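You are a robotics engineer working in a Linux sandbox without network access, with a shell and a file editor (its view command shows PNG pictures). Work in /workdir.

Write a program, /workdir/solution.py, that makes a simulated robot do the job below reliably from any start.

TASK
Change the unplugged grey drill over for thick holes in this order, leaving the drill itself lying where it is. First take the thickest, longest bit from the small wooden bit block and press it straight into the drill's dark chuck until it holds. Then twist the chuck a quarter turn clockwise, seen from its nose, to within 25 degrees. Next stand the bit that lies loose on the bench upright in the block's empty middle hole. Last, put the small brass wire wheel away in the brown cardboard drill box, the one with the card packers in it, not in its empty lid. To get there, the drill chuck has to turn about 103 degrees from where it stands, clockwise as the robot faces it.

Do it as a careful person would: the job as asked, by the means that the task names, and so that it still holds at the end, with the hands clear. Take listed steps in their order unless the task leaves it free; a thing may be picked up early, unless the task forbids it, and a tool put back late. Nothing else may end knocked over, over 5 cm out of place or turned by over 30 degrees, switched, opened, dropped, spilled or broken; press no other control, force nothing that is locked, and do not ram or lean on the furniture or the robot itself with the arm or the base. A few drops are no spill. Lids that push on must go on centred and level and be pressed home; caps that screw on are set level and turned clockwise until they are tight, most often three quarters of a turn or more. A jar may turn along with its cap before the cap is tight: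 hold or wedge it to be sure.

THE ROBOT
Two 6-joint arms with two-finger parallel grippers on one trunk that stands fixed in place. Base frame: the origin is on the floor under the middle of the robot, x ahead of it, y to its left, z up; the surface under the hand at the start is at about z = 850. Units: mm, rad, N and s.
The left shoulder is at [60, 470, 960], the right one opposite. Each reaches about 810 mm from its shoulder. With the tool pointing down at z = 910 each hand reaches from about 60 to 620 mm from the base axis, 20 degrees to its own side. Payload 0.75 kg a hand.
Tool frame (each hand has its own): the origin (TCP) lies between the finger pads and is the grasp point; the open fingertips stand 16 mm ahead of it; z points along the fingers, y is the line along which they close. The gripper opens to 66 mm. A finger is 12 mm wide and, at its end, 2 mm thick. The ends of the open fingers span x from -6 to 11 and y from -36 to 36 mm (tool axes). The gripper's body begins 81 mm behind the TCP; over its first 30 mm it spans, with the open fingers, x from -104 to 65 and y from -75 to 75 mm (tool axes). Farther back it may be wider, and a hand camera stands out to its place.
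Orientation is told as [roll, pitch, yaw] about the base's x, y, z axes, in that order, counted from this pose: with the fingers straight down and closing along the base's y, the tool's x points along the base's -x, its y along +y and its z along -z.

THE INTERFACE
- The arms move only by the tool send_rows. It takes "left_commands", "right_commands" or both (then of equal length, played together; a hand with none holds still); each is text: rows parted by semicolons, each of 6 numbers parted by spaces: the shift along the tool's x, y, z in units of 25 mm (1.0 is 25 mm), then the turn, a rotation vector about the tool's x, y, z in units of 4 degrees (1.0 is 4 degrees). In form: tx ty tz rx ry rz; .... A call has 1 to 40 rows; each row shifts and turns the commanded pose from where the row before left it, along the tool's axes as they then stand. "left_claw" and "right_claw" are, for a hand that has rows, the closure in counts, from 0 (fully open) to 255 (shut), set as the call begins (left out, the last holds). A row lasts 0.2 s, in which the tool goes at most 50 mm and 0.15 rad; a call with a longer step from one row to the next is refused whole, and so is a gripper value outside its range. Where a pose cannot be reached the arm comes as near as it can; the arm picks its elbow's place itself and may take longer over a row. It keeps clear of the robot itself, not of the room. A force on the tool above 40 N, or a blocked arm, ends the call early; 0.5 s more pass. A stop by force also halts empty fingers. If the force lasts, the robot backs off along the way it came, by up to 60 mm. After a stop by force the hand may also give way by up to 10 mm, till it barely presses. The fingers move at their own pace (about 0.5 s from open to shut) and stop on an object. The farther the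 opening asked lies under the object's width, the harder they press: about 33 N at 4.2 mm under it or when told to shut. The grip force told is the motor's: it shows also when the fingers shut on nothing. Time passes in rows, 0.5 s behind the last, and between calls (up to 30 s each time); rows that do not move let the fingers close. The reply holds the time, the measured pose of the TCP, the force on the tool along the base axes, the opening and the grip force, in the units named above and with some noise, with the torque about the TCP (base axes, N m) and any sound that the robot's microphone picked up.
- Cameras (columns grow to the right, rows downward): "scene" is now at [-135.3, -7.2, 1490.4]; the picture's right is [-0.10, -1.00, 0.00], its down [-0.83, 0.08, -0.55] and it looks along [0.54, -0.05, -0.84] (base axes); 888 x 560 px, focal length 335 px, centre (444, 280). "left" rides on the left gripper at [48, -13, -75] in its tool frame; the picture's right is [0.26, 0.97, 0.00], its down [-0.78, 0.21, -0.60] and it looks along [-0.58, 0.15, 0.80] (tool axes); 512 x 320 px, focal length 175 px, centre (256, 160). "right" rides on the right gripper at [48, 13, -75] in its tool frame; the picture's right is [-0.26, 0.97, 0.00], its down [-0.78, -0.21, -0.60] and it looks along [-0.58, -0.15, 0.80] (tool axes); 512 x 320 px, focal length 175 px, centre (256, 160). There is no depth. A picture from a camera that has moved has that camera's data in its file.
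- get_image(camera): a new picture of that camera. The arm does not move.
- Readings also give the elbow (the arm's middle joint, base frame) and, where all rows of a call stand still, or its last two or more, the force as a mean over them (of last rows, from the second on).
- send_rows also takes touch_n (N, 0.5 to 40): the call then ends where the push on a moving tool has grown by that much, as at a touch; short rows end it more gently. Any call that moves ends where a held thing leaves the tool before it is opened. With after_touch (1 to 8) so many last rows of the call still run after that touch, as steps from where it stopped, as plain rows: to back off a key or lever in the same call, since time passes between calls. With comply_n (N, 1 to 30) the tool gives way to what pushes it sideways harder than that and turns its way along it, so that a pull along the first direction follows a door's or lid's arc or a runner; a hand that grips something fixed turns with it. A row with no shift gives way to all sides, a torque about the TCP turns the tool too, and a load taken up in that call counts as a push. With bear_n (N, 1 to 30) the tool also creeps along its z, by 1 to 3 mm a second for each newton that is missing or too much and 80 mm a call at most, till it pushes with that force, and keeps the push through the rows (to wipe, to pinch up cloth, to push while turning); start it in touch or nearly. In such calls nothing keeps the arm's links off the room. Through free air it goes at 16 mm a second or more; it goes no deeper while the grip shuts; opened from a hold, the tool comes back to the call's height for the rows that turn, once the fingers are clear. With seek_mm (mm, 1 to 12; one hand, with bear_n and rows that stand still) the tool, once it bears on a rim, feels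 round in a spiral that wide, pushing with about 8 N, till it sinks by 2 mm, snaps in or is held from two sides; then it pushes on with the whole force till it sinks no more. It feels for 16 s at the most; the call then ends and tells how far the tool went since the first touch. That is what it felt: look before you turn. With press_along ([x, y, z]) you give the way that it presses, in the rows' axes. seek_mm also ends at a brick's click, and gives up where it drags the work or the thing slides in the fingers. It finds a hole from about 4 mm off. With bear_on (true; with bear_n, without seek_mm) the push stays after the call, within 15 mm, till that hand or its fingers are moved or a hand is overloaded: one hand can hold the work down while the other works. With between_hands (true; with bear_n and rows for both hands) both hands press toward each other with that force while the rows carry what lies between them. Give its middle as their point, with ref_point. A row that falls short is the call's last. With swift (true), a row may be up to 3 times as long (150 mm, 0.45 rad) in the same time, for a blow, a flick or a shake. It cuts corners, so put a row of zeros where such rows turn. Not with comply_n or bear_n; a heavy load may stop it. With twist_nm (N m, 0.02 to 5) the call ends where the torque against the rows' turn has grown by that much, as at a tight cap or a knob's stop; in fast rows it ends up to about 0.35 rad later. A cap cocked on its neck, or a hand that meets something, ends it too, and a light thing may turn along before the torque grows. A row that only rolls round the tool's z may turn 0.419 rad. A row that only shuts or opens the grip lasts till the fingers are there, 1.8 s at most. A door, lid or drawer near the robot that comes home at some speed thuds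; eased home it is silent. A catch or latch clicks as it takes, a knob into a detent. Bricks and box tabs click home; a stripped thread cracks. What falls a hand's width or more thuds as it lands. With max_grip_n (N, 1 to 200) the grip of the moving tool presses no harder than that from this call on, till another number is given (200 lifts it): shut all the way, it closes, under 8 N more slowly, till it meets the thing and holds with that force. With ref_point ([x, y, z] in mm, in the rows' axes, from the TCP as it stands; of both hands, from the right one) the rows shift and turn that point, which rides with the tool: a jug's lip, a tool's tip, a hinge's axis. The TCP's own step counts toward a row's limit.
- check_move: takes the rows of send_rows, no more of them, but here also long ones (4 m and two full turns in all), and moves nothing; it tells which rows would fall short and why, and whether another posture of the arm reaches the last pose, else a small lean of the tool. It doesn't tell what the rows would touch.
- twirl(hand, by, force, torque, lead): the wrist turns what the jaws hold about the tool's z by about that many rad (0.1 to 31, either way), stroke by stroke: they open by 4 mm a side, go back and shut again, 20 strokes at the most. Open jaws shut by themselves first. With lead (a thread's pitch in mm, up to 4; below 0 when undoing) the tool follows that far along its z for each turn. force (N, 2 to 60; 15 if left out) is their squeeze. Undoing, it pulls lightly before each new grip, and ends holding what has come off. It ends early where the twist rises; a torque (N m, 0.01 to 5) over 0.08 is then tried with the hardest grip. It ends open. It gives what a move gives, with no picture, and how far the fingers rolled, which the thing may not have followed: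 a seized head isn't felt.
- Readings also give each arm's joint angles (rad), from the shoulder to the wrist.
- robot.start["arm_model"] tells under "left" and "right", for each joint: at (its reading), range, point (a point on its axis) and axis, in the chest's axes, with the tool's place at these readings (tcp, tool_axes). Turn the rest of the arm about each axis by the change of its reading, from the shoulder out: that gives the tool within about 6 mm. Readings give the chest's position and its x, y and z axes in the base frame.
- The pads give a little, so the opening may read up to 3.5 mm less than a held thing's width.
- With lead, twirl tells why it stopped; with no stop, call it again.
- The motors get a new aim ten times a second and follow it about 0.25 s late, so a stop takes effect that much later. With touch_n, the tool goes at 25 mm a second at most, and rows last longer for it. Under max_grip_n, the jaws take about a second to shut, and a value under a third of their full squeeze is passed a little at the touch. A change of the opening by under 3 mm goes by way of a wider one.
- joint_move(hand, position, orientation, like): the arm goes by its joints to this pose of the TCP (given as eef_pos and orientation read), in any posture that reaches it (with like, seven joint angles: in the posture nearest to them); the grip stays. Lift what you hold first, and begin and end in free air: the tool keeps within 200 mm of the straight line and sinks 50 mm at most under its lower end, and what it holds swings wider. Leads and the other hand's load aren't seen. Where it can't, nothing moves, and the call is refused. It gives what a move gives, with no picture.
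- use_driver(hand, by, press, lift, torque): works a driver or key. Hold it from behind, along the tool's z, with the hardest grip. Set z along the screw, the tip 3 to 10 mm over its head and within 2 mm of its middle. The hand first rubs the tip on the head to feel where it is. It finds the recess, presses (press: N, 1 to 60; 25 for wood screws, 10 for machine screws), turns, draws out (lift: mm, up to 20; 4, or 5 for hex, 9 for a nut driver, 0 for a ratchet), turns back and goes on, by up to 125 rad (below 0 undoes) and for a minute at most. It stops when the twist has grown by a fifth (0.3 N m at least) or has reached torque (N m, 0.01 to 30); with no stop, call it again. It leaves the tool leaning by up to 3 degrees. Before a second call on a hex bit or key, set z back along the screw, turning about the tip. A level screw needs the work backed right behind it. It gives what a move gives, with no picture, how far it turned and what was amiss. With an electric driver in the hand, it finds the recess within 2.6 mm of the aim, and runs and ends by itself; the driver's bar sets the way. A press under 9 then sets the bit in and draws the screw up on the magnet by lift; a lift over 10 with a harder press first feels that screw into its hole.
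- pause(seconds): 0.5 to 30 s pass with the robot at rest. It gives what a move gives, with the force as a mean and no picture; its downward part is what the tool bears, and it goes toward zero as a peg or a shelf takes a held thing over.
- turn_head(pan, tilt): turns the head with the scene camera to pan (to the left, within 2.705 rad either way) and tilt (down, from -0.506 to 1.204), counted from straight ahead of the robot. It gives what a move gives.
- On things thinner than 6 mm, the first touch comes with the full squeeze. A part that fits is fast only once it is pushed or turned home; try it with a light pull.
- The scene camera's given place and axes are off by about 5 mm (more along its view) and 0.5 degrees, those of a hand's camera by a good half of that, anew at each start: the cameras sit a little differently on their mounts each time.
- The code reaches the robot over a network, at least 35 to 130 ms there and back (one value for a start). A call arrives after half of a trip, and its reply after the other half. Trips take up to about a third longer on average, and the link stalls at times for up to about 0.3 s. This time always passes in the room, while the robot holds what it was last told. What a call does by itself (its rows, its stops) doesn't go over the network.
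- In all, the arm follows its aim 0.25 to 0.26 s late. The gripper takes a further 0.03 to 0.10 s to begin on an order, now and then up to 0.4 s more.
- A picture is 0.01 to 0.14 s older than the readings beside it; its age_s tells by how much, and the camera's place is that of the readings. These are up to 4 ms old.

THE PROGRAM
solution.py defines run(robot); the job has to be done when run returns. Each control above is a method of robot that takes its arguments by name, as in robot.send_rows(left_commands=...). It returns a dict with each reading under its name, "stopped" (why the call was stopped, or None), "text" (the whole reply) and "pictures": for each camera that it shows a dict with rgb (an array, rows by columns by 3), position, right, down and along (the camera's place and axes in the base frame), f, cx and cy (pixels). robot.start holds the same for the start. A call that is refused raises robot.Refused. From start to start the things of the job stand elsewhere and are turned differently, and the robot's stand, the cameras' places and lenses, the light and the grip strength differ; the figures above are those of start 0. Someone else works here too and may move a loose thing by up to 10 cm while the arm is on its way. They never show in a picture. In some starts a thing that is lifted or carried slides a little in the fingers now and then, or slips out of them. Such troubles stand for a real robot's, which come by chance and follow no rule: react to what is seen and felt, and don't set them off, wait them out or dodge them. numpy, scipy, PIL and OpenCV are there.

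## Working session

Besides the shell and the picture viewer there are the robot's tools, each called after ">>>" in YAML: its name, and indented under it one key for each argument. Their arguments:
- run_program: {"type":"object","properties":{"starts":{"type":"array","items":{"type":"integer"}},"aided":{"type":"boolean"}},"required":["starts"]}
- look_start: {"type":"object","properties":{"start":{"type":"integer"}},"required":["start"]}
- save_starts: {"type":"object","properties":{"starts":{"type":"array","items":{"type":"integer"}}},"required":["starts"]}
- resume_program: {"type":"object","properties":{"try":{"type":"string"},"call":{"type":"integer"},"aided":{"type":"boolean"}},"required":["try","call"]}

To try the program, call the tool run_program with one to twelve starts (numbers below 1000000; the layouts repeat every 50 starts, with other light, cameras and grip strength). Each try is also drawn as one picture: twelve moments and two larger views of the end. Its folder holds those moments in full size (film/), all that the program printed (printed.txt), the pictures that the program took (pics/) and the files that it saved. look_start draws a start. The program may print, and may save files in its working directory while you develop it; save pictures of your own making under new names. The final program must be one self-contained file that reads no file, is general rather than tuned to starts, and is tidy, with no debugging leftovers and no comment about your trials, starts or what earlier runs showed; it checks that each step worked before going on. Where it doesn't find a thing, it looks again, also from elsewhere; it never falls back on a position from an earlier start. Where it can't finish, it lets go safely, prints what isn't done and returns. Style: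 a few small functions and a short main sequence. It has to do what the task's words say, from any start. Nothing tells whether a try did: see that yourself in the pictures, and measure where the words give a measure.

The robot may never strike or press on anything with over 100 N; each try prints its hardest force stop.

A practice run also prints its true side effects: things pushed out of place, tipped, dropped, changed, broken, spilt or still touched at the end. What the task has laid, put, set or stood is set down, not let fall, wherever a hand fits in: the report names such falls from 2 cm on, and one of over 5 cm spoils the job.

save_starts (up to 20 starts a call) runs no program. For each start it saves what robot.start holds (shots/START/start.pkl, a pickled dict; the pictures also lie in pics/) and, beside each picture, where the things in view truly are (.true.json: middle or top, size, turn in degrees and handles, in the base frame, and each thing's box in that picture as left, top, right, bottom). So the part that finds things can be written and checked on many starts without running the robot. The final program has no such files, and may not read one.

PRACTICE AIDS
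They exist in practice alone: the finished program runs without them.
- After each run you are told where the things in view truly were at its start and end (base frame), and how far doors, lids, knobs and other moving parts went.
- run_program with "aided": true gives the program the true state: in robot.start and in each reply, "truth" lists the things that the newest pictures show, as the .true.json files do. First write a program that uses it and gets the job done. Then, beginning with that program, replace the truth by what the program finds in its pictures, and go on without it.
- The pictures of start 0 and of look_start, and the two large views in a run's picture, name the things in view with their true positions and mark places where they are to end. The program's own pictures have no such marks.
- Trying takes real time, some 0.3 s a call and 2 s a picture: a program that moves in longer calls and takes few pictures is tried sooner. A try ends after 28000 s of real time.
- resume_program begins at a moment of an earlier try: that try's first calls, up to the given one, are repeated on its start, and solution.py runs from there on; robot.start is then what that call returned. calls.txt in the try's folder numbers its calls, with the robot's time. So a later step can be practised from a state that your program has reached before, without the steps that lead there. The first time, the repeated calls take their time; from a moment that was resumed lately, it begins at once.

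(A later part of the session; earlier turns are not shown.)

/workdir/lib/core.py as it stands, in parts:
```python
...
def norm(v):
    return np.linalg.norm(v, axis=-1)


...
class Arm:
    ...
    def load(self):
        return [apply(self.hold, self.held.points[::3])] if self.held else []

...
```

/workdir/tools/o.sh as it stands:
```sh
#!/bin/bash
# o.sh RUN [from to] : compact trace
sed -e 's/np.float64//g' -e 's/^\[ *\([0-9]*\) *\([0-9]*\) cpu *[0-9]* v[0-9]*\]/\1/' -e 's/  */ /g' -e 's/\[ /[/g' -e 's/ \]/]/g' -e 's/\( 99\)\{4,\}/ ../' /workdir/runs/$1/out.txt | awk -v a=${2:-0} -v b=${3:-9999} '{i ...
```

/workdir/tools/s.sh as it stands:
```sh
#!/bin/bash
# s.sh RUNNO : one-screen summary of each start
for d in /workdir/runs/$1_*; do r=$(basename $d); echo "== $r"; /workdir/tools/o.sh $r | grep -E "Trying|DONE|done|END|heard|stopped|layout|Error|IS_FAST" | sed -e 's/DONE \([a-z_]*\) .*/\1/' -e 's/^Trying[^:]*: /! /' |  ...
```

>>> run_program:
  starts: [400,407,410,415,416,422,324,428,432,338,440,444]
  aided: true

```text
start 400: the program ran to its end; ended at 236 s after 151 calls; force stops 0; side effects: none; picture: runs/047_start400/film.png
truly, at the start (base frame, mm): drill chuck nose middle [355.0, -66.0, 874.0], turned 92.0 degrees; drill chuck middle [374.0, -73.0, 877.0], turned to 12.8 degrees (shut 0.0, open 360.0); medium drill bit middle [316.0, -280.0, 853.0], turned -90.0 degrees; bit block slot top [476.0, -374.0, 857.0], turned -50.0 degrees; wire wheel middle [391.0, 198.0, 874.0], turned 69.0 degrees; cardboard drill box top [619.0, 210.0, 853.0], turned -85.0 degrees; thin drill bit middle [449.0, -342.0, 899.0], turned -50.0 degrees; electric drill middle [485.0, -79.0, 892.0], turned -21.0 degrees; drill trigger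 middle [518.0, -78.0, 896.0], slid to -0.0 (shut 0.0, open 7.0); grey drill cord middle [547.0, -80.0, 911.0]; drill bit block middle [476.0, -374.0, 865.0], turned -50.0 degrees; thick drill bit middle [503.0, -406.0, 911.0], turned -50.0 degrees; drill plug middle [567.0, -214.0, 872.0], turned -102.0 degrees; cardboard drill box middle [619.0, 210.0, 887.0], turned -85.0 degrees
truly, at the end (base frame, mm): drill chuck nose middle [357.0, -67.0, 874.0], turned 95.0 degrees; drill chuck middle [376.0, -73.0, 877.0], turned to 12.3 degrees (shut 0.0, open 360.0); medium drill bit middle [316.0, -280.0, 853.0], turned -90.0 degrees; bit block slot top [475.0, -374.0, 857.0], turned -51.0 degrees; wire wheel middle [391.0, 198.0, 874.0], turned 69.0 degrees; cardboard drill box top [619.0, 210.0, 853.0], turned -85.0 degrees; thick drill bit middle [312.0, -52.0, 870.0], turned 72.0 degrees; electric drill middle [487.0, -74.0, 892.0], turned -19.0 degrees; drill trigger middle [521.0, -71.0, 896.0], slid to -0.0 (shut 0.0, open 7.0); grey drill cord middle [549.0, -73.0, 911.0]; drill plug middle [571.0, -212.0, 872.0], turned -101.0 degrees; thin drill bit middle [448.0, -341.0, 899.0], turned -51.0 degrees; timber batten middle [300.0, 720.0, 870.0], turned -88.0 degrees; drill bit block middle [475.0, -374.0, 865.0], turned -51.0 degrees; cardboard box lid middle [598.0, 465.0, 926.0], turned -85.0 degrees; marked pine block middle [490.0, 700.0, 867.0], turned -86.0 degrees
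truly, parts that move: drill chuck turns from 0 (shut) to 360 (open) degrees: 12.8 at the start, 12.3 to 12.8 on the way, 12.3 at the end; drill trigger slides from 0 (shut) to 7 (open) mm: -0 at the start, -0 to 0.7 on the way, -0 at the end; blue charger black clamp lever turns from 0 (shut) to 28 (open) degrees: -0 at the start, -0 to -0 on the way, -0 at the end

start 407: the simulator could not run this start; take another

start 410: the program ran to its end; ended at 211 s after 135 calls; force stops 0; side effects: none; picture: runs/047_start410/film.png
truly, at the start (base frame, mm): drill chuck nose middle [355.0, -66.0, 874.0], turned 92.0 degrees; drill chuck middle [374.0, -73.0, 877.0], turned to 12.8 degrees (shut 0.0, open 360.0); medium drill bit middle [316.0, -280.0, 853.0], turned -90.0 degrees; bit block slot top [441.0, -385.0, 857.0], turned -50.0 degrees; wire wheel middle [318.0, 69.0, 874.0], turned -128.0 degrees; cardboard drill box top [619.0, 210.0, 853.0], turned -85.0 degrees; thin drill bit middle [414.0, -353.0, 899.0], turned -50.0 degrees; electric drill middle [485.0, -79.0, 892.0], turned -21.0 degrees; thick drill bit middle [468.0, -417.0, 911.0], turned -50.0 degrees; drill bit block middle [441.0, -385.0, 865.0], turned -50.0 degrees; timber batten middle [300.0, 720.0, 870.0], turned -88.0 degrees; drill trigger middle [518.0, -78.0, 896.0], slid to -0.0 (shut 0.0, open 7.0); grey drill cord middle [547.0, -80.0, 911.0]; cardboard box lid middle [598.0, 465.0, 926.0], turned -85.0 degrees; drill plug middle [567.0, -214.0, 872.0], turned -102.0 degrees; marked pine block middle [490.0, 700.0, 867.0], turned -86.0 degrees
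truly, at the end (base frame, mm): drill chuck nose middle [362.0, -70.0, 874.0], turned 96.0 degrees; drill chuck middle [382.0, -74.0, 876.0], turned to 14.9 degrees (shut 0.0, open 360.0); medium drill bit middle [316.0, -280.0, 853.0], turned -90.0 degrees; bit block slot top [440.0, -385.0, 857.0], turned -51.0 degrees; wire wheel middle [318.0, 69.0, 874.0], turned -128.0 degrees; cardboard drill box top [619.0, 210.0, 853.0], turned -85.0 degrees; thick drill bit middle [316.0, -60.0, 868.0], turned 84.0 degrees; electric drill middle [493.0, -62.0, 890.0], turned -12.0 degrees; drill trigger middle [526.0, -57.0, 895.0], slid to 0.7 (shut 0.0, open 7.0); grey drill cord middle [554.0, -58.0, 908.0]; drill plug middle [581.0, -200.0, 871.0], turned -96.0 degrees; thin drill bit middle [413.0, -352.0, 899.0], turned -51.0 degrees; timber batten middle [300.0, 720.0, 870.0], turned -88.0 degrees; drill bit block middle [440.0, -385.0, 865.0], turned -51.0 degrees; cardboard drill box middle [619.0, 210.0, 887.0], turned -85.0 degrees; cardboard box lid middle [598.0, 465.0, 926.0], turned -85.0 degrees
truly, parts that move: drill chuck turns from 0 (shut) to 360 (open) degrees: 12.8 at the start, 12.3 to 15.4 on the way, 14.9 at the end; drill trigger slides from 0 (shut) to 7 (open) mm: -0 at the start, -0 to 1.5 on the way, 0.7 at the end; blue charger black clamp lever turns from 0 (shut) to 28 (open) degrees: -0 at the start, -0 to -0 on the way, -0 at the end

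start 415: the simulator could not run this start; take another

start 416: the program ran to its end; ended at 290 s after 170 calls; force stops 0; side effects: none; picture: runs/047_start416/film.png
truly, at the start (base frame, mm): drill chuck nose middle [352.0, 26.0, 875.0], turned 95.0 degrees; drill chuck middle [371.0, 20.0, 877.0], turned to 12.9 degrees (shut 0.0, open 360.0); medium drill bit middle [316.0, -180.0, 853.0], turned -90.0 degrees; bit block slot top [462.0, -95.0, 857.0], turned -178.0 degrees; wire wheel middle [256.0, 264.0, 874.0], turned 15.0 degrees; cardboard drill box top [619.0, 310.0, 853.0], turned -85.0 degrees; thick drill bit middle [420.0, -97.0, 911.0], turned -179.0 degrees; drill bit block middle [462.0, -95.0, 865.0], turned -178.0 degrees; thin drill bit middle [503.0, -94.0, 899.0], turned -154.0 degrees; electric drill middle [482.0, 22.0, 892.0], turned -17.0 degrees; drill trigger middle [515.0, 25.0, 896.0], slid to -0.0 (shut 0.0, open 7.0); grey drill cord middle [545.0, 25.0, 911.0]; drill plug middle [584.0, -109.0, 872.0], turned -96.0 degrees
truly, at the end (base frame, mm): drill chuck nose middle [356.0, 26.0, 876.0], turned 92.0 degrees; drill chuck middle [376.0, 20.0, 878.0], turned to 15.8 degrees (shut 0.0, open 360.0); medium drill bit middle [316.0, -180.0, 853.0], turned -90.0 degrees; bit block slot top [462.0, -96.0, 857.0], turned -178.0 degrees; wire wheel middle [256.0, 264.0, 874.0], turned 15.0 degrees; cardboard drill box top [619.0, 310.0, 853.0], turned -85.0 degrees; thick drill bit middle [311.0, 39.0, 872.0], turned -100.0 degrees; electric drill middle [487.0, 24.0, 892.0], turned -16.0 degrees; drill bit block middle [462.0, -96.0, 865.0], turned -178.0 degrees; thin drill bit middle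 [503.0, -95.0, 899.0], turned -154.0 degrees; drill trigger middle [520.0, 27.0, 897.0], slid to -0.0 (shut 0.0, open 7.0); grey drill cord middle [548.0, 28.0, 911.0]; drill plug middle [597.0, -103.0, 872.0], turned -87.0 degrees; cardboard box lid middle [598.0, 565.0, 926.0], turned -85.0 degrees; wood chip middle [543.0, -395.0, 852.0], turned -120.0 degrees; timber batten middle [300.0, 820.0, 870.0], turned -88.0 degrees
truly, parts that move: drill chuck turns from 0 (shut) to 360 (open) degrees: 12.9 at the start, 12.9 to 15.9 on the way, 15.8 at the end; drill trigger slides from 0 (shut) to 7 (open) mm: -0 at the start, -0 to 1.6 on the way, -0 at the end; inner bench outlet switch turns from 0 (shut) to 48 (open) degrees: 0 at the start, 0 to 0 on the way, 0 at the end; blue charger black clamp lever turns from 0 (shut) to 28 (open) degrees: -0 at the start, -0 to -0 on the way, -0 at the end; multimeter dial turns from 0 (shut) to 180 (open) degrees: 0 at the start, 0 to 0 on the way, 0 at the end

start 422: the simulator could not run this start; take another

start 324: the program ran to its end; ended at 237 s after 143 calls; force stops 0; side effects: none; picture: runs/047_start324/film.png
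truly, at the start (base frame, mm): drill chuck nose middle [355.0, -66.0, 874.0], turned 92.0 degrees; drill chuck middle [374.0, -73.0, 877.0], turned to 12.8 degrees (shut 0.0, open 360.0); medium drill bit middle [316.0, -280.0, 853.0], turned -90.0 degrees; bit block slot top [462.0, -232.0, 857.0], turned 106.0 degrees; wire wheel middle [451.0, 176.0, 874.0], turned -57.0 degrees; cardboard drill box top [619.0, 210.0, 853.0], turned -85.0 degrees; thick drill bit middle [450.0, -192.0, 911.0], turned 106.0 degrees; thin drill bit middle [474.0, -272.0, 899.0], turned 106.0 degrees; drill bit block middle [462.0, -232.0, 865.0], turned 106.0 degrees; electric drill middle [485.0, -79.0, 892.0], turned -21.0 degrees; drill trigger middle [518.0, -78.0, 896.0], slid to -0.0 (shut 0.0, open 7.0); grey drill cord middle [547.0, -80.0, 911.0]; drill plug middle [567.0, -214.0, 872.0], turned -102.0 degrees; cardboard drill box middle [619.0, 210.0, 887.0], turned -85.0 degrees
truly, at the end (base frame, mm): drill chuck nose middle [358.0, -66.0, 874.0], turned 95.0 degrees; drill chuck middle [378.0, -72.0, 877.0], turned to 12.9 degrees (shut 0.0, open 360.0); medium drill bit middle [316.0, -280.0, 853.0], turned -90.0 degrees; bit block slot top [462.0, -232.0, 857.0], turned 106.0 degrees; wire wheel middle [451.0, 176.0, 874.0], turned -57.0 degrees; cardboard drill box top [619.0, 210.0, 853.0], turned -85.0 degrees; thick drill bit middle [313.0, -50.0, 869.0], turned -108.0 degrees; electric drill middle [489.0, -73.0, 892.0], turned -19.0 degrees; drill trigger middle [522.0, -70.0, 896.0], slid to -0.0 (shut 0.0, open 7.0); grey drill cord middle [550.0, -72.0, 911.0]; drill bit block middle [462.0, -232.0, 865.0], turned 106.0 degrees; thin drill bit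 middle [474.0, -273.0, 899.0], turned 106.0 degrees; drill plug middle [573.0, -210.0, 872.0], turned -98.0 degrees; timber batten middle [300.0, 720.0, 870.0], turned -88.0 degrees; cardboard box lid middle [598.0, 465.0, 926.0], turned -85.0 degrees; marked pine block middle [490.0, 700.0, 867.0], turned -86.0 degrees
truly, parts that move: drill chuck turns from 0 (shut) to 360 (open) degrees: 12.8 at the start, 12.6 to 12.9 on the way, 12.9 at the end; drill trigger slides from 0 (shut) to 7 (open) mm: -0 at the start, -0 to 0.8 on the way, -0 at the end; blue charger black clamp lever turns from 0 (shut) to 28 (open) degrees: -0 at the start, -0 to -0 on the way, -0 at the end; start key slides from 0 (shut) to 2 (open) mm: -0 at the start, -0 to -0 on the way, -0 at the end

start 428: the program ran to its end; ended at 206 s after 122 calls; force stops 0; side effects: none; picture: runs/047_start428/film.png
truly, at the start (base frame, mm): drill chuck nose middle [355.0, -66.0, 874.0], turned 92.0 degrees; drill chuck middle [374.0, -73.0, 877.0], turned to 12.8 degrees (shut 0.0, open 360.0); medium drill bit middle [316.0, -280.0, 853.0], turned -90.0 degrees; bit block slot top [444.0, -284.0, 857.0], turned -132.0 degrees; wire wheel middle [406.0, 144.0, 874.0], turned -172.0 degrees; cardboard drill box top [619.0, 210.0, 853.0], turned -85.0 degrees; thick drill bit middle [416.0, -315.0, 911.0], turned -132.0 degrees; thin drill bit middle [472.0, -253.0, 899.0], turned -132.0 degrees; cardboard box lid middle [598.0, 465.0, 926.0], turned -85.0 degrees; electric drill middle [485.0, -79.0, 892.0], turned -21.0 degrees; drill bit block middle [444.0, -284.0, 865.0], turned -132.0 degrees; drill trigger middle [518.0, -78.0, 896.0], slid to -0.0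 (shut 0.0, open 7.0); grey drill cord middle [547.0, -80.0, 911.0]; marked pine block middle [490.0, 700.0, 867.0], turned -86.0 degrees; drill plug middle [567.0, -214.0, 872.0], turned -102.0 degrees; timber batten middle [300.0, 720.0, 870.0], turned -88.0 degrees
truly, at the end (base frame, mm): drill chuck nose middle [358.0, -65.0, 875.0], turned 92.0 degrees; drill chuck middle [377.0, -71.0, 877.0], turned to 13.5 degrees (shut 0.0, open 360.0); medium drill bit middle [316.0, -280.0, 853.0], turned -90.0 degrees; bit block slot top [444.0, -285.0, 857.0], turned -132.0 degrees; wire wheel middle [406.0, 144.0, 874.0], turned -172.0 degrees; cardboard drill box top [619.0, 210.0, 853.0], turned -85.0 degrees; thick drill bit middle [313.0, -49.0, 870.0], turned -110.0 degrees; electric drill middle [488.0, -73.0, 892.0], turned -19.0 degrees; drill trigger middle [521.0, -72.0, 896.0], slid to -0.0 (shut 0.0, open 7.0); thin drill bit middle [472.0, -253.0, 899.0], turned -132.0 degrees; grey drill cord middle [549.0, -74.0, 911.0]; drill bit block middle [444.0, -285.0, 865.0], turned -132.0 degrees; timber batten middle [300.0, 720.0, 870.0], turned -88.0 degrees; cardboard box lid middle [598.0, 465.0, 926.0], turned -85.0 degrees; marked pine block middle [490.0, 700.0, 867.0], turned -86.0 degrees; cardboard drill box middle [619.0, 210.0, 887.0], turned -85.0 degrees
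truly, parts that move: drill chuck turns from 0 (shut) to 360 (open) degrees: 12.8 at the start, 11.5 to 14.1 on the way, 13.5 at the end; drill trigger slides from 0 (shut) to 7 (open) mm: -0 at the start, -0 to -0 on the way, -0 at the end; blue charger black clamp lever turns from 0 (shut) to 28 (open) degrees: -0 at the start, -0 to -0 on the way, -0 at the end; start key slides from 0 (shut) to 2 (open) mm: -0 at the start, -0 to -0 on the way, -0 at the end; multimeter dial turns from 0 (shut) to 180 (open) degrees: 0 at the start, 0 to 0 on the way, 0 at the end

start 432: the program ran to its end; ended at 235 s after 141 calls; force stops 0; side effects: none; picture: runs/047_start432/film.png
truly, at the start (base frame, mm): drill chuck nose middle [355.0, -66.0, 874.0], turned 92.0 degrees; drill chuck middle [374.0, -73.0, 877.0], turned to 12.8 degrees (shut 0.0, open 360.0); medium drill bit middle [316.0, -280.0, 853.0], turned -90.0 degrees; bit block slot top [470.0, -191.0, 857.0], turned -39.0 degrees; wire wheel middle [406.0, 140.0, 874.0], turned 96.0 degrees; cardboard drill box top [619.0, 210.0, 853.0], turned -85.0 degrees; thin drill bit middle [437.0, -165.0, 899.0], turned -39.0 degrees; thick drill bit middle [503.0, -217.0, 911.0], turned -38.0 degrees; drill bit block middle [470.0, -191.0, 865.0], turned -39.0 degrees; electric drill middle [485.0, -79.0, 892.0], turned -21.0 degrees; drill trigger middle [518.0, -78.0, 896.0], slid to -0.0 (shut 0.0, open 7.0); grey drill cord middle [547.0, -80.0, 911.0]; drill plug middle [567.0, -214.0, 872.0], turned -102.0 degrees; cardboard drill box middle [619.0, 210.0, 887.0], turned -85.0 degrees
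truly, at the end (base frame, mm): drill chuck nose middle [362.0, -69.0, 875.0], turned 100.0 degrees; drill chuck middle [382.0, -73.0, 877.0], turned to 12.6 degrees (shut 0.0, open 360.0); medium drill bit middle [316.0, -280.0, 853.0], turned -90.0 degrees; bit block slot top [470.0, -191.0, 857.0], turned -39.0 degrees; wire wheel middle [406.0, 140.0, 874.0], turned 96.0 degrees; cardboard drill box top [619.0, 210.0, 853.0], turned -85.0 degrees; thin drill bit middle [437.0, -165.0, 899.0], turned -39.0 degrees; thick drill bit middle [316.0, -59.0, 870.0], turned 147.0 degrees; drill bit block middle [470.0, -191.0, 865.0], turned -39.0 degrees; electric drill middle [493.0, -60.0, 891.0], turned -12.0 degrees; drill trigger middle [525.0, -54.0, 895.0], slid to -0.0 (shut 0.0, open 7.0); grey drill cord middle [552.0, -55.0, 909.0]; drill plug middle [578.0, -201.0, 872.0], turned -99.0 degrees; timber batten middle [300.0, 720.0, 870.0], turned -88.0 degrees; cardboard box lid middle [598.0, 465.0, 926.0], turned -85.0 degrees; marked pine block middle [490.0, 700.0, 867.0], turned -86.0 degrees
truly, parts that move: drill chuck turns from 0 (shut) to 360 (open) degrees: 12.8 at the start, 12.5 to 14.8 on the way, 12.6 at the end; drill trigger slides from 0 (shut) to 7 (open) mm: -0 at the start, -0 to 0.9 on the way, -0 at the end; blue charger black clamp lever turns from 0 (shut) to 28 (open) degrees: -0 at the start, -0 to -0 on the way, -0 at the end; start key slides from 0 (shut) to 2 (open) mm: -0 at the start, -0 to -0 on the way, -0 at the end; multimeter dial turns from 0 (shut) to 180 (open) degrees: 0 at the start, 0 to 0 on the way, 0 at the end

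start 338: the simulator could not run this start; take another

start 440: the program ran to its end; ended at 320 s after 209 calls; force stops 0; side effects: none; picture: runs/047_start440/film.png
truly, at the start (base frame, mm): drill chuck nose middle [405.0, -15.0, 874.0], turned 92.0 degrees; drill chuck middle [424.0, -23.0, 876.0], turned to 12.8 degrees (shut 0.0, open 360.0); medium drill bit middle [366.0, -230.0, 853.0], turned -90.0 degrees; bit block slot top [530.0, -174.0, 857.0], turned 94.0 degrees; wire wheel middle [362.0, 157.0, 874.0], turned -126.0 degrees; cardboard drill box top [669.0, 260.0, 853.0], turned -85.0 degrees; thick drill bit middle [527.0, -131.0, 911.0], turned 94.0 degrees; electric drill middle [535.0, -29.0, 892.0], turned -21.0 degrees; drill bit block middle [530.0, -174.0, 865.0], turned 94.0 degrees; drill trigger middle [568.0, -28.0, 896.0], slid to -0.0 (shut 0.0, open 7.0); grey drill cord middle [597.0, -30.0, 911.0]; drill plug middle [617.0, -164.0, 872.0], turned -102.0 degrees
truly, at the end (base frame, mm): drill chuck nose middle [417.0, -18.0, 875.0], turned 90.0 degrees; drill chuck middle [437.0, -23.0, 877.0], turned to 17.5 degrees (shut 0.0, open 360.0); medium drill bit middle [366.0, -230.0, 853.0], turned -90.0 degrees; wire wheel middle [362.0, 157.0, 874.0], turned -126.0 degrees; cardboard drill box top [669.0, 260.0, 853.0], turned -85.0 degrees; thick drill bit middle [371.0, -6.0, 870.0], turned -98.0 degrees; electric drill middle [548.0, -15.0, 890.0], turned -14.0 degrees; drill bit block middle [530.0, -174.0, 865.0], turned 95.0 degrees; drill trigger middle [581.0, -11.0, 894.0], slid to -0.0 (shut 0.0, open 7.0); grey drill cord middle [599.0, -1.0, 908.0]; drill plug middle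 [649.0, -131.0, 871.0], turned -85.0 degrees; timber batten middle [350.0, 770.0, 870.0], turned -88.0 degrees; cardboard box lid middle [648.0, 515.0, 926.0], turned -85.0 degrees
truly, parts that move: drill chuck turns from 0 (shut) to 360 (open) degrees: 12.8 at the start, 3.4 to 20.9 on the way, 17.5 at the end; drill trigger slides from 0 (shut) to 7 (open) mm: -0 at the start, -0 to 5.7 on the way, -0 at the end; inner bench outlet switch turns from 0 (shut) to 48 (open) degrees: 0 at the start, 0 to 0 on the way, 0 at the end; blue charger black clamp lever turns from 0 (shut) to 28 (open) degrees: -0 at the start, -0 to -0 on the way, -0 at the end; multimeter dial turns from 0 (shut) to 180 (open) degrees: 0 at the start, 0 to 0 on the way, 0 at the end; start key slides from 0 (shut) to 2 (open) mm: -0 at the start, -0 to -0 on the way, -0 at the end

start 444: the program ran to its end; ended at 228 s after 155 calls; force stops 0; side effects: none; picture: runs/047_start444/film.png
truly, at the start (base frame, mm): drill chuck nose middle [405.0, -16.0, 874.0], turned 92.0 degrees; drill chuck middle [424.0, -23.0, 877.0], turned to 12.8 degrees (shut 0.0, open 360.0); medium drill bit middle [366.0, -230.0, 853.0], turned -90.0 degrees; bit block slot top [530.0, -259.0, 857.0], turned 111.0 degrees; wire wheel middle [356.0, 234.0, 874.0], turned -43.0 degrees; cardboard drill box top [669.0, 260.0, 853.0], turned -85.0 degrees; thick drill bit middle [515.0, -220.0, 911.0], turned 111.0 degrees; electric drill middle [535.0, -29.0, 892.0], turned -21.0 degrees; drill trigger middle [568.0, -28.0, 896.0], slid to -0.0 (shut 0.0, open 7.0); grey drill cord middle [597.0, -30.0, 911.0]; drill bit block middle [530.0, -259.0, 865.0], turned 111.0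 degrees; thin drill bit middle [545.0, -298.0, 899.0], turned 111.0 degrees; drill plug middle [617.0, -164.0, 872.0], turned -102.0 degrees
truly, at the end (base frame, mm): drill chuck nose middle [403.0, -15.0, 876.0], turned 89.0 degrees; drill chuck middle [422.0, -23.0, 877.0], turned to 13.4 degrees (shut 0.0, open 360.0); medium drill bit middle [366.0, -230.0, 853.0], turned -90.0 degrees; bit block slot top [530.0, -259.0, 857.0], turned 111.0 degrees; wire wheel middle [356.0, 234.0, 874.0], turned -43.0 degrees; cardboard drill box top [669.0, 260.0, 853.0], turned -85.0 degrees; thick drill bit middle [359.0, 2.0, 872.0], turned -116.0 degrees; electric drill middle [533.0, -28.0, 891.0], turned -21.0 degrees; drill trigger middle [566.0, -27.0, 896.0], slid to -0.0 (shut 0.0, open 7.0); grey drill cord middle [593.0, -27.0, 910.0]; drill plug middle [618.0, -162.0, 872.0], turned -101.0 degrees; drill bit block middle [530.0, -259.0, 865.0], turned 111.0 degrees; timber batten middle [350.0, 770.0, 870.0], turned -88.0 degrees; cardboard drill box middle [669.0, 260.0, 887.0], turned -85.0 degrees; small card packer middle [763.0, 173.0, 867.0], turned -85.0 degrees; cardboard box lid middle [648.0, 515.0, 926.0], turned -85.0 degrees
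truly, parts that move: drill chuck turns from 0 (shut) to 360 (open) degrees: 12.8 at the start, 12.8 to 13.5 on the way, 13.4 at the end; drill trigger slides from 0 (shut) to 7 (open) mm: -0 at the start, -0 to 0.3 on the way, -0 at the end; inner bench outlet switch turns from 0 (shut) to 48 (open) degrees: 0 at the start, 0 to 0 on the way, 0 at the end; blue charger black clamp lever turns from 0 (shut) to 28 (open) degrees: -0 at the start, -0 to -0 on the way, -0 at the end; start key slides from 0 (shut) to 2 (open) mm: -0 at the start, -0 to -0 on the way, -0 at the end; multimeter dial turns from 0 (shut) to 180 (open) degrees: 0 at the start, 0 to 0 on the way, 0 at the end
```

```bash
cd /workdir; tools/s.sh 047 | tr -d '\n' | sed 's/== /\n/g'; echo; cat > tools/slants.py <<'EOF'
import glob,pickle,sys,numpy as np
for f in sorted(glob.glob(f'/workdir/runs/{sys.argv[1]}*/log.pkl')):
    D=pickle.load(open(f,'rb'))
    H=[x['result'] for x in D['extra']['fits'] if x['part']=='thick bit' and x['result'][2,3]<500]
    d=[x for x in D['extra']['fits'] if x['part']=='drill'][0]['result']
    print(f[14:26],'B' if d[2,2]>.05 else 'A','reach %.0f:'%np.linalg.norm(H[1][:3,3]-(2.7,0,4)),' '.join('%.0f'%np.degrees(np.arccos(h[2,2])) for h in H[1:50]))
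EOF
python3 tools/slants.py 047
```

```text
047_start324layout 24; [call 131 heard: snap];142 chuck_thick_bit;143 END real 1122 s rss 480;
047_start338layout 38;
047_start400layout 0; [call 139 heard: snap];150 chuck_thick_bit;151 END real 1131 s rss 483;
047_start407layout 7;
047_start410layout 10; [call 123 heard: snap];134 chuck_thick_bit;135 END real 1080 s rss 490;
047_start415layout 15;
047_start416layout 16;115 IS_FAST False [2.4 0.18 -14.57];! the thick bit does not go home in the chuck; [call 158 heard: snap];169 chuck_thick_bit;170 END real 1168 s rss 446;
047_start422layout 22;
047_start428layout 28; [call 110 heard: snap];121 chuck_thick_bit;122 END real 1073 s rss 453;
047_start432layout 32;131 IS_FAST True [-0.55 1.71 12.27];140 chuck_thick_bit;141 END real 1104 s rss 457;
047_start440layout 40; [call 123 heard: click];129 IS_FAST False [-1.38 6.2 -10.07];! the thick bit does not go home in the chuck;199 IS_FAST True [1.3 -0.28 11.7];208 chuck_thick_bit;209 END real 1337 s rss 500;
047_start444layout 44; [call 143 heard: snap];154 chuck_thick_bit;155 END real 1088 s rss 479;
047_start324 B reach 55: 58 58 58 56 56 56 54 54 54 54
047_start400 B reach 53: 61 61 62 59 59 58 56 56 55 54
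047_start410 B reach 54: 60 60 60 60 60 61 62 62 60 58
047_start416 B reach 54: 57 57 58 58 54 45 45 45 46 47 45 46 46 47 48
047_start428 B reach 55: 58 58 58 57 53 53 51 51
047_start432 B reach 54: 59 59 59 60 61 59 59 59 58 59 59 58 57
047_start440 B reach 55: 57 57 57 57 57 57 56 54 56 56 56 56 56 56 55 56 55 54 52 51 48 47 46 47
047_start444 B reach 55: 59 58 58 59 53 50 49 49 47 47 47 48
```

```bash
cd /workdir; cat > tools/ins.sh <<'EOF'
#!/bin/bash
/workdir/tools/o.sh $1 | grep -E "SIGHT|press right|heard|Trying|IS_FAST|DONE chuck|let go" | sed -e 's/press right//; s/drill //; s/electric//; s/gap \[[^]]*\]//' | cut -c1-125 | awk '{printf "%s%s", $0, (/ F \[/?" || ":"\n")}' | sed 's/.*|| \([^|]*|| [^|]*\)$/\1/' | cut -c1-190
EOF
chmod +x tools/ins.sh; for r in 432 440 416; do echo == $r; tools/ins.sh 047_start$r; done; tail -3 runs/047_start407/out.txt | cut -c1-200
```

```text
== 432
86 SIGHT -21.3 [355 -66 874] 92.0 96  [485 -79 892] -21.0 9 trig -0.0
89 SIGHT -6.2 [355 -66 874] 92.0 96  [485 -79 892] -21.0 9 trig -0.0
95  [0. -0. 0.] at [350.7 -68. 874.6]  F [0.6, 5.1, -6.9] thick [304 -47 876] 40.0 89 || 97 SIGHT 3.5 [357 -67 875] 98.0 95  [487 -74 893] -19.0 11 trig -0.0
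98  [1. -0. 0.] at [352.2 -67.7 875.7]  F [2.6, 17.9, -4.0] thick [305 -49 875] 51.0 89 || 100 SIGHT 5.1 [357 -66 875] 97.0 96  [487 -74 893] -19.0 10 trig -0.0
101  [1. -0. 0.] at [353.6 -67.1 877.5]  F [-1.2, -2.5, 3.0] thick [306 -49 876] 61.0 90 || 103 SIGHT 6.1 [357 -65 876] 94.0 95  [488 -74 893] -19.0 10 trig -0.0
104  [1. -0. 0.] at [355.9 -69.3 874.7]  F [-2.3, -8.9, 2.8] thick [309 -51 870] 120.0 93 || 106 SIGHT 7.7 [359 -67 874] 96.0 96  [489 -66 892] -15.0 9 trig 0.3
107  [2. -0. 0.] at [359.9 -70. 875.8]  F [1.3, 11.3, 0.2] thick [312 -53 869] 135.0 96 || 109 SIGHT 12.1 [359 -66 874] 96.0 96  [489 -66 892] -16.0 9 trig 0.1
110  [2. -0. 0.] at [360.9 -70.1 875.5]  F [-2.1, 14.4, -5.5] thick [313 -53 869] 138.0 96 || 112 SIGHT 12.1 [359 -66 874] 96.0 96  [489 -66 892] -16.0 9 trig -0.0
113  [3. -1. 0.] at [361.5 -69.8 875.3]  F [-5.2, 1.3, -2.1] thick [314 -53 870] 140.0 96 || 115 SIGHT 12.1 [359 -66 875] 96.0 96  [490 -66 892] -16.0 9 trig -0.0
116  [4. -1. 0.] at [362.7 -69.9 875.6]  F [-4.1, 13.6, -4.9] thick [315 -53 870] 138.0 96 || 118 SIGHT 12.3 [361 -66 875] 95.0 96  [491 -67 892] -16.0 9 trig 0.6
119  [5. -1. 0.] at [364. -70.9 876.6]  F [-6.0, -1.6, -1.6] thick [316 -55 870] 137.0 96 || 121 SIGHT 12.3 [363 -68 875] 95.0 96  [494 -66 891] -15.0 8 trig 0.9
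122  [6. -2. 1.] at [368.2 -73.8 876.6]  F [-7.6, -2.5, 2.8] thick [320 -58 870] 143.0 96 || 124 SIGHT 12.4 [367 -68 875] 99.0 96  [497 -60 892] -12.0 9 trig 0.4
131 IS_FAST True [-0.55 1.71 12.27]
134 let go right [382 -73 877] 12.6  [493 -60 891] -12.0 8 twisted 0.0
140 DONE chuck_thick_bit thick [316 -59 870] 147.0 96 [382 -73 877] 12.6 medium [316 -280 853] -90.0 90 drill [470 -191 865] 
== 440
90 SIGHT -17.6 [405 -15 874] 92.0 96  [535 -29 892] -21.0 9 trig -0.0
93 SIGHT -7.7 [405 -15 874] 92.0 96  [535 -29 892] -21.0 9 trig -0.0
105  [0. -0. 0.] at [404.3 -13.5 873.9]  F [-1.3, 3.1, -5.6] thick [354 5 877] -115.0 86 || 107 SIGHT 2.8 [407 -16 874] 94.0 96  [537 -25 892] -20.0 9 trig -0.0
108  [1. -0. 0.] at [406.8 -15. 872.]  F [6.8, 20.8, -2.3] thick [356 2 873] -108.0 92 || 110 SIGHT 5.6 [407 -16 875] 92.0 96  [537 -25 891] -20.0 9 trig -0.0
111  [1. -0. 0.] at [408.2 -15.1 874.8]  F [-5.1, -11.3, 2.7] thick [357 2 872] -109.0 91 || 113 SIGHT 4.9 [409 -16 874] 93.0 97  [539 -17 890] -16.0 7 trig 0.4
114  [1. -0. 0.] at [412.2 -16.8 872.4]  F [4.6, 15.7, -1.2] thick [361 -2 867] -101.0 98 || 116 SIGHT 6.2 [412 -15 872] 103.0 98  [542 1 885] -9.0 11 trig 5.7
117  [2. -0. 0.] at [413. -14.4 868.8]  F [2.5, 20.9, -5.5] thick [361 -2 866] -99.0 98 || 119 SIGHT 6.7 [411 -16 873] 96.0 97  [542 -4 888] -10.0 7 trig 4.1
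120  [3. -0. 0.] at [415.8 -15.3 873.9]  F [2.6, 18.5, -4.5] thick [363 -5 866] -96.0 101 || 122 SIGHT 7.5 [413 -18 875] 87.0 96  [544 -22 890] -17.0 7 trig 1.1
 [call 123 heard: click]
129 IS_FAST False [-1.38 6.2 -10.07]
Trying to press the thick bit into the chuck: the thick bit does not go home in the chuck
147 SIGHT -19.2 [417 -15 875] 85.0 95  [547 -23 889] -19.0 7 trig -0.0
150 SIGHT -7.3 [417 -15 875] 85.0 95  [547 -23 889] -19.0 7 trig -0.0
160  [0. -0. 0.] at [415.7 -12.7 874.2]  F [3.9, 15.7, -6.7] thick [365 4 878] -114.0 87 || 162 SIGHT 3.2 [418 -15 875] 88.0 95  [549 -16 889] -16.0 7 trig 0.1
163  [1. -0. 0.] at [417.6 -13.2 872.7]  F [7.8, 20.4, -3.9] thick [366 1 873] -106.0 91 || 165 SIGHT 4.7 [418 -14 874] 91.0 96  [549 -11 889] -14.0 6 trig 1.1
166  [1. -0. 0.] at [420.2 -13.9 876.2]  F [3.0, 10.4, 1.7] thick [368 -1 873] -103.0 91 || 168 SIGHT 7.5 [418 -14 875] 91.0 96  [549 -12 889] -14.0 6 trig 0.6
169  [1. -0. 0.] at [421.8 -12.8 876.7]  F [-1.7, 2.3, 2.0] thick [369 -1 874] -104.0 91 || 171 SIGHT 8.5 [419 -14 875] 89.0 95  [550 -12 889] -15.0 6 trig -0.0
172  [2. -0. 0.] at [424.2 -14.4 874.8]  F [-6.0, -15.7, 3.0] thick [371 -2 872] -100.0 93 || 174 SIGHT 11.1 [419 -14 875] 90.0 96  [550 -12 889] -15.0 6 trig -0.0
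175  [2. -0. 0.] at [425.7 -13.6 876.]  F [-3.8, -0.3, 4.6] thick [373 -2 873] -101.0 93 || 177 SIGHT 12.6 [419 -14 875] 90.0 96  [550 -12 889] -15.0 6 trig -0.0
178  [2. -1. 0.] at [425.7 -14. 874.5]  F [-8.5, -17.5, 2.3] thick [373 -2 870] -99.0 96 || 180 SIGHT 12.3 [419 -14 875] 89.0 96  [550 -12 889] -15.0 6 trig -0.0
181  [3. -1. 0.] at [426.1 -14. 874.4]  F [-4.9, -1.2, 1.7] thick [373 -1 870] -99.0 96 || 183 SIGHT 11.7 [421 -14 875] 90.0 95  [551 -10 890] -14.0 7 trig 0.4
184  [4. -1. 0.] at [428.1 -13.4 876.5]  F [-5.4, -5.3, 4.2] thick [375 -1 870] -98.0 96 || 186 SIGHT 12.2 [422 -12 875] 91.0 95  [552 -9 889] -14.0 7 trig 0.1
187  [5. -1. 0.] at [430. -14.4 875.3]  F [-12.9, -17.6, 3.1] thick [377 -3 870] -98.0 95 || 189 SIGHT 12.6 [423 -14 875] 91.0 96  [554 -10 889] -14.0 6 trig 0.4
190  [6. -1. 1.] at [432. -16.5 875.9]  F [-11.8, -14.7, 3.6] thick [379 -5 870] -98.0 95 || 192 SIGHT 12.7 [425 -16 875] 91.0 95  [556 -11 889] -13.0 6 trig 0.6
199 IS_FAST True [1.3 -0.28 11.7]
202 let go right [437 -23 877] 17.5  [548 -15 890] -14.0 7 twisted 0.0
208 DONE chuck_thick_bit thick [371 -6 870] -98.0 96 [437 -23 877] 17.5 medium [366 -230 853] -90.0 90 drill [530 -174 865] 9
== 416
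88 SIGHT -19.1 [352 26 875] 95.0 96  [482 22 892] -17.0 9 trig -0.0
91 SIGHT -7.0 [352 26 875] 95.0 96  [482 22 892] -17.0 9 trig -0.0
103  [0. -0. 0.] at [349. 28.4 877.5]  F [-0.4, 0.9, -6.7] thick [299 43 879] -110.0 88 || 105 SIGHT 3.4 [353 26 878] 87.0 94  [483 14 893] -20.0 13 trig -0.0
106  [1. -0. 0.] at [349.8 29. 880.8]  F [-1.3, -0.6, 4.6] thick [300 44 883] -120.0 75 || 108 SIGHT 0.2 [357 26 876] 92.0 95  [487 24 892] -17.0 10 trig -0.0
115 IS_FAST False [2.4 0.18 -14.57]
Trying to press the thick bit into the chuck: the thick bit does not go home in the chuck
133 SIGHT -22.2 [357 26 876] 92.0 95  [487 24 892] -17.0 10 trig -0.0
136 SIGHT -6.7 [357 26 876] 92.0 95  [487 24 892] -17.0 10 trig -0.0
143  [0. -0. 0.] at [352.6 28.6 876.2]  F [1.6, 21.5, -5.6] thick [303 42 880] -113.0 85 || 145 SIGHT 3.6 [357 26 876] 92.0 95  [487 24 892] -17.0 10 trig -0.0
146  [1. -0. 0.] at [353. 28.3 878.]  F [-0.2, 4.7, 3.2] thick [303 41 880] -113.0 85 || 148 SIGHT 4.0 [356 26 876] 92.0 95  [487 24 892] -16.0 10 trig -0.0
149  [1. -0. 0.] at [354.4 28.2 876.9]  F [-2.0, -5.0, 4.3] thick [304 41 877] -108.0 88 || 151 SIGHT 5.6 [357 26 876] 92.0 95  [487 24 892] -17.0 10 trig -0.0
152  [1. -0. 0.] at [357.6 26.9 876.7]  F [-0.2, 2.0, 4.3] thick [307 40 875] -104.0 91 || 154 SIGHT 9.3 [356 26 876] 92.0 95  [487 24 892] -17.0 10 trig -0.0
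155  [2. -0. 0.] at [359.8 25.8 877.4]  F [-1.9, 4.6, 4.0] thick [310 39 874] -102.0 92 || 157 SIGHT 11.4 [356 26 876] 92.0 95  [487 24 892] -16.0 10 trig -0.0
 [call 158 heard: snap]
158  [2. -1. 0.] at [361.4 26.1 875.7]  F [-0.6, 22.9, -7.7] thick [311 39 872] -100.0 95 || 160 SIGHT 12.3 [356 25 876] 92.0 95  [487 24 892] -16.0 10 trig -0.0
163 let go right [376 20 878] 15.8  [487 24 892] -16.0 10 twisted 0.0
169 DONE chuck_thick_bit thick [311 39 872] -100.0 95 [376 20 878] 15.8 medium [316 -180 853] -90.0 90 drill [462 -96 865] -1
[  70   130 cpu  39 v21] grip right 7.1
[  77   148 cpu  41 v23] fit#12 drill [345.3  37.1 875. ] d [ 0.5 -0.4  0.3] c 0.60 [0.59 0.58] err [-3.2  0.5  1.7]
[  78   155 cpu  41 v23] choose insert_thick_bit right clear [ 7 11 24 38 30 25 89 87  3] q [ 1.4   0.92  1.08 -0.94  0.98 -0.77] 0.44
```

```bash
cd /workdir; tools/o.sh 047_start416 106 134 | cut -c1-170; tools/o.sh 047_start400 70 100 | cut -c1-170; python3 - <<'EOF'
import pickle
for run,a,b in (('047_start416',121,130),('047_start400',76,88)):
    D=pickle.load(open(f'/workdir/runs/{run}/log.pkl','rb'))
    for i in range(a,b):
        n,k,r=D['log'][i];T={t['name']:t for t in r.get('truth') or []};t=T.get('thick drill bit',{})
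        print(i+1,n,[x for x in k if 'comm' in x],r.get('right_eef_pos'),r.get('right_force'),t.get('centre'),t.get('tilt'),t.get('foot_top_z'))
EOF
```

```text
106 press right [1. -0. 0.] at [349.8 29. 880.8] gap [0.7 -0.9 -2.3] F [-1.3, -0.6, 4.6] thick [300 44 883] -120.0 75
108 fit#24 drill [349.6 29.8 876.7] d [-1.7 -1.3 3.4] c 0.65 [0.47 0.7] err [-0.7 1.8 1.2]
108 fit#25 chuck [349.7 29.5 876.3] d [-0.4 0.2 0.1] c 0.41 [0.46 0.35] err [-0.6 1.5 0.9]
108 fit#26 thick bit [48.3 0.7 34.4] d [-3.4 1.3 0.] c 0.23 [0.38 0.06] err [-0.6 0.7 0.6]
108 SIGHT 0.2 drill [357 26 876] 92.0 95 electric [487 24 892] -17.0 10 trig -0.0
115 fit#27 drill [349. 29.8 876.6] d [0.3 -0.1 -0.7] c 0.70 [0.59 0.81] err [-1.3 1.8 1.1]
115 IS_FAST False [2.4 0.18 -14.57]
Trying to press the thick bit into the chuck: the thick bit does not go home in the chuck
123 fit#28 drill [349.2 29.7 876.8] d [0.2 0.1 0.3] c 0.66 [0.51 0.79] err [-1.1 1.6 1.4]
124 choose insert_thick_bit right clear [9 13 22 38 21 24 84 80 1] q [1.39 0.87 1.25 -1.13 0.87 -0.72] 0.52
131 fit#29 thick bit [43. 0. 40.7] d [-8.1 -0.7 -0.6] c 0.49 [0.51 0.42] err [-0.5 2.1 0.3]
131 fit#30 thick bit [43.1 -0.1 40.7] d [0. -0.1 0.1] c 0.50 [0.51 0.43] err [-0.4 1.8 0.5]
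133 fit#31 drill [349.1 30.7 876.6] d [-0.2 -1. -0.4] c 0.58 [0.37 0.57] err [-1.2 2.7 1.1]
133 fit#32 chuck [348.6 30.1 875.7] d [-0.9 0.8 -0.4] c 0.39 [0.63 0.35] err [-1.7 2.1 0.2]
133 fit#33 thick bit [42.6 -0.1 40.7] d [-0.4 -0. -0.3] c 0.52 [0.53 0.44] err [-0.8 1.6 0.2]
133 SIGHT -22.2 drill [357 26 876] 92.0 95 electric [487 24 892] -17.0 10 trig -0.0
70 settle right 4 [0.3 -0.7 0.4] 
71 grip right 6.8
78 fit#12 drill [351.9 -63. 873.9] d [-0.2 -0. 0.] c 0.79 [0.82 0.75] err [3.4 0.5 0.6]
82 settle right 0 [-0.2 0.4 -0.6] drill [475 -374 865] -51.0 0
83 choose insert_thick_bit right clear [6 9 22 36 27 21 87 84 2] q [1.28 0.64 1.62 -1.04 0.85 -0.62] 0.44
83 travel right clear [39 86 95 .. 75 27 13]
90 fit#13 thick bit [49.2 -0.2 30.8] d [2.1 -0.2 -1.4] c 0.70 [0.74 0.57] err [2.1 0.6 0.9]
90 fit#14 thick bit [49. -0.2 30.7] d [-0. -0. -0.2] c 0.70 [0.75 0.57] err [1.9 0.5 1.2]
92 fit#15 drill [351.1 -62.3 874.2] d [0.5 -0.4 -0.9] c 0.62 [0.5 0.61] err [2.6 1.2 0.9]
92 fit#16 chuck [351.1 -62.2 874.3] d [0.1 -0.1 -0.] c 0.46 [0.66 0.4] err [2.6 1.3 1.]
92 fit#17 thick bit [49.1 -0.2 30.7] d [0. -0.1 0.1] c 0.67 [0.71 0.57] err [2. -0.5 1.1]
92 SIGHT -20.7 drill [355 -66 874] 92.0 96 electric [485 -79 892] -21.0 9 trig -0.0
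95 fit#18 drill [351.2 -62.6 874.2] d [-0.2 0.4 0.2] c 0.63 [0.72 0.59] err [2.7 0.9 0.9]
95 fit#19 chuck [351.3 -62.5 874.1] d [-0. -0.2 0.1] c 0.55 [0.67 0.42] err [2.8 1. 0.8]
95 fit#20 thick bit [49. -0.1 30.4] d [0.2 0.1 -0.3] c 0.68 [0.74 0.55] err [1.9 0.6 0.1]
95 SIGHT -7.6 drill [355 -66 874] 92.0 96 electric [485 -79 892] -21.0 9 trig -0.0
122 pause [] [255.6, 70.4, 924.9] [0.4, 7.2, -4.3] [267.0, 54.0, 919.0] 75 [900.0, 938.0]
123 get_image [] None None [267.0, 54.0, 919.0] 75 [900.0, 938.0]
124 send_rows ['left_commands'] [255.7, 70.4, 926.5] [1.2, 6.1, -4.0] [267.0, 54.0, 921.0] 75 [902.0, 940.0]
125 send_rows ['right_commands'] [266.1, 67.6, 886.6] [0.1, 3.4, 5.4] [280.0, 50.0, 881.0] 77 [864.0, 899.0]
126 joint_move [] [266.0, 67.4, 886.1] [1.2, 1.8, -0.3] [279.0, 49.0, 881.0] 77 [864.0, 898.0]
127 pause [] [266.0, 67.4, 886.2] [0.8, 1.3, -1.5] [279.0, 49.0, 881.0] 77 [864.0, 898.0]
128 get_image [] None None [279.0, 49.0, 881.0] 77 [864.0, 898.0]
129 send_rows ['left_commands'] [265.9, 67.2, 886.3] [1.2, 1.8, -0.4] [279.0, 49.0, 881.0] 77 [864.0, 898.0]
130 pause [] [265.9, 67.2, 886.3] [0.4, 2.1, -2.0] [279.0, 49.0, 881.0] 77 [864.0, 898.0]
77 pause [] [504.6, -405.3, 959.1] [5.4, 1.2, -5.7] [503.0, -406.0, 953.0] 1 [900.0, 1006.0]
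78 get_image [] None None [503.0, -406.0, 953.0] 1 [900.0, 1006.0]
79 send_rows ['left_commands'] [504.6, -405.4, 960.6] [1.6, 0.6, -6.3] [503.0, -407.0, 955.0] 1 [902.0, 1008.0]
80 send_rows ['right_commands'] [285.3, -47.5, 924.4] [0.1, 0.2, 4.8] [285.0, -40.0, 920.0] 47 [880.0, 959.0]
81 send_rows ['right_commands'] [285.3, -46.9, 893.6] [1.1, 3.6, 8.7] [285.0, -39.0, 889.0] 46 [850.0, 928.0]
82 send_rows ['right_commands'] [275.0, -42.5, 874.3] [-1.3, -3.9, 4.0] [274.0, -34.0, 869.0] 73 [849.0, 889.0]
83 send_rows ['right_commands'] [274.1, -43.7, 902.1] [0.3, -1.7, -9.3] [273.0, -36.0, 896.0] 74 [877.0, 916.0]
84 send_rows ['right_commands'] [285.3, -47.1, 878.8] [-2.1, -1.4, 3.9] [280.0, -35.0, 876.0] 90 [872.0, 880.0]
85 joint_move [] [285.3, -47.4, 878.6] [1.2, 4.9, -0.8] [280.0, -36.0, 876.0] 90 [871.0, 880.0]
86 pause [] [285.3, -47.4, 878.7] [0.4, 0.7, -1.2] [280.0, -36.0, 876.0] 90 [872.0, 880.0]
87 get_image [] None None [280.0, -36.0, 876.0] 90 [872.0, 880.0]
88 send_rows ['left_commands'] [285.2, -47.2, 879.0] [0.3, 0.3, -1.9] [280.0, -36.0, 876.0] 90 [872.0, 881.0]
```

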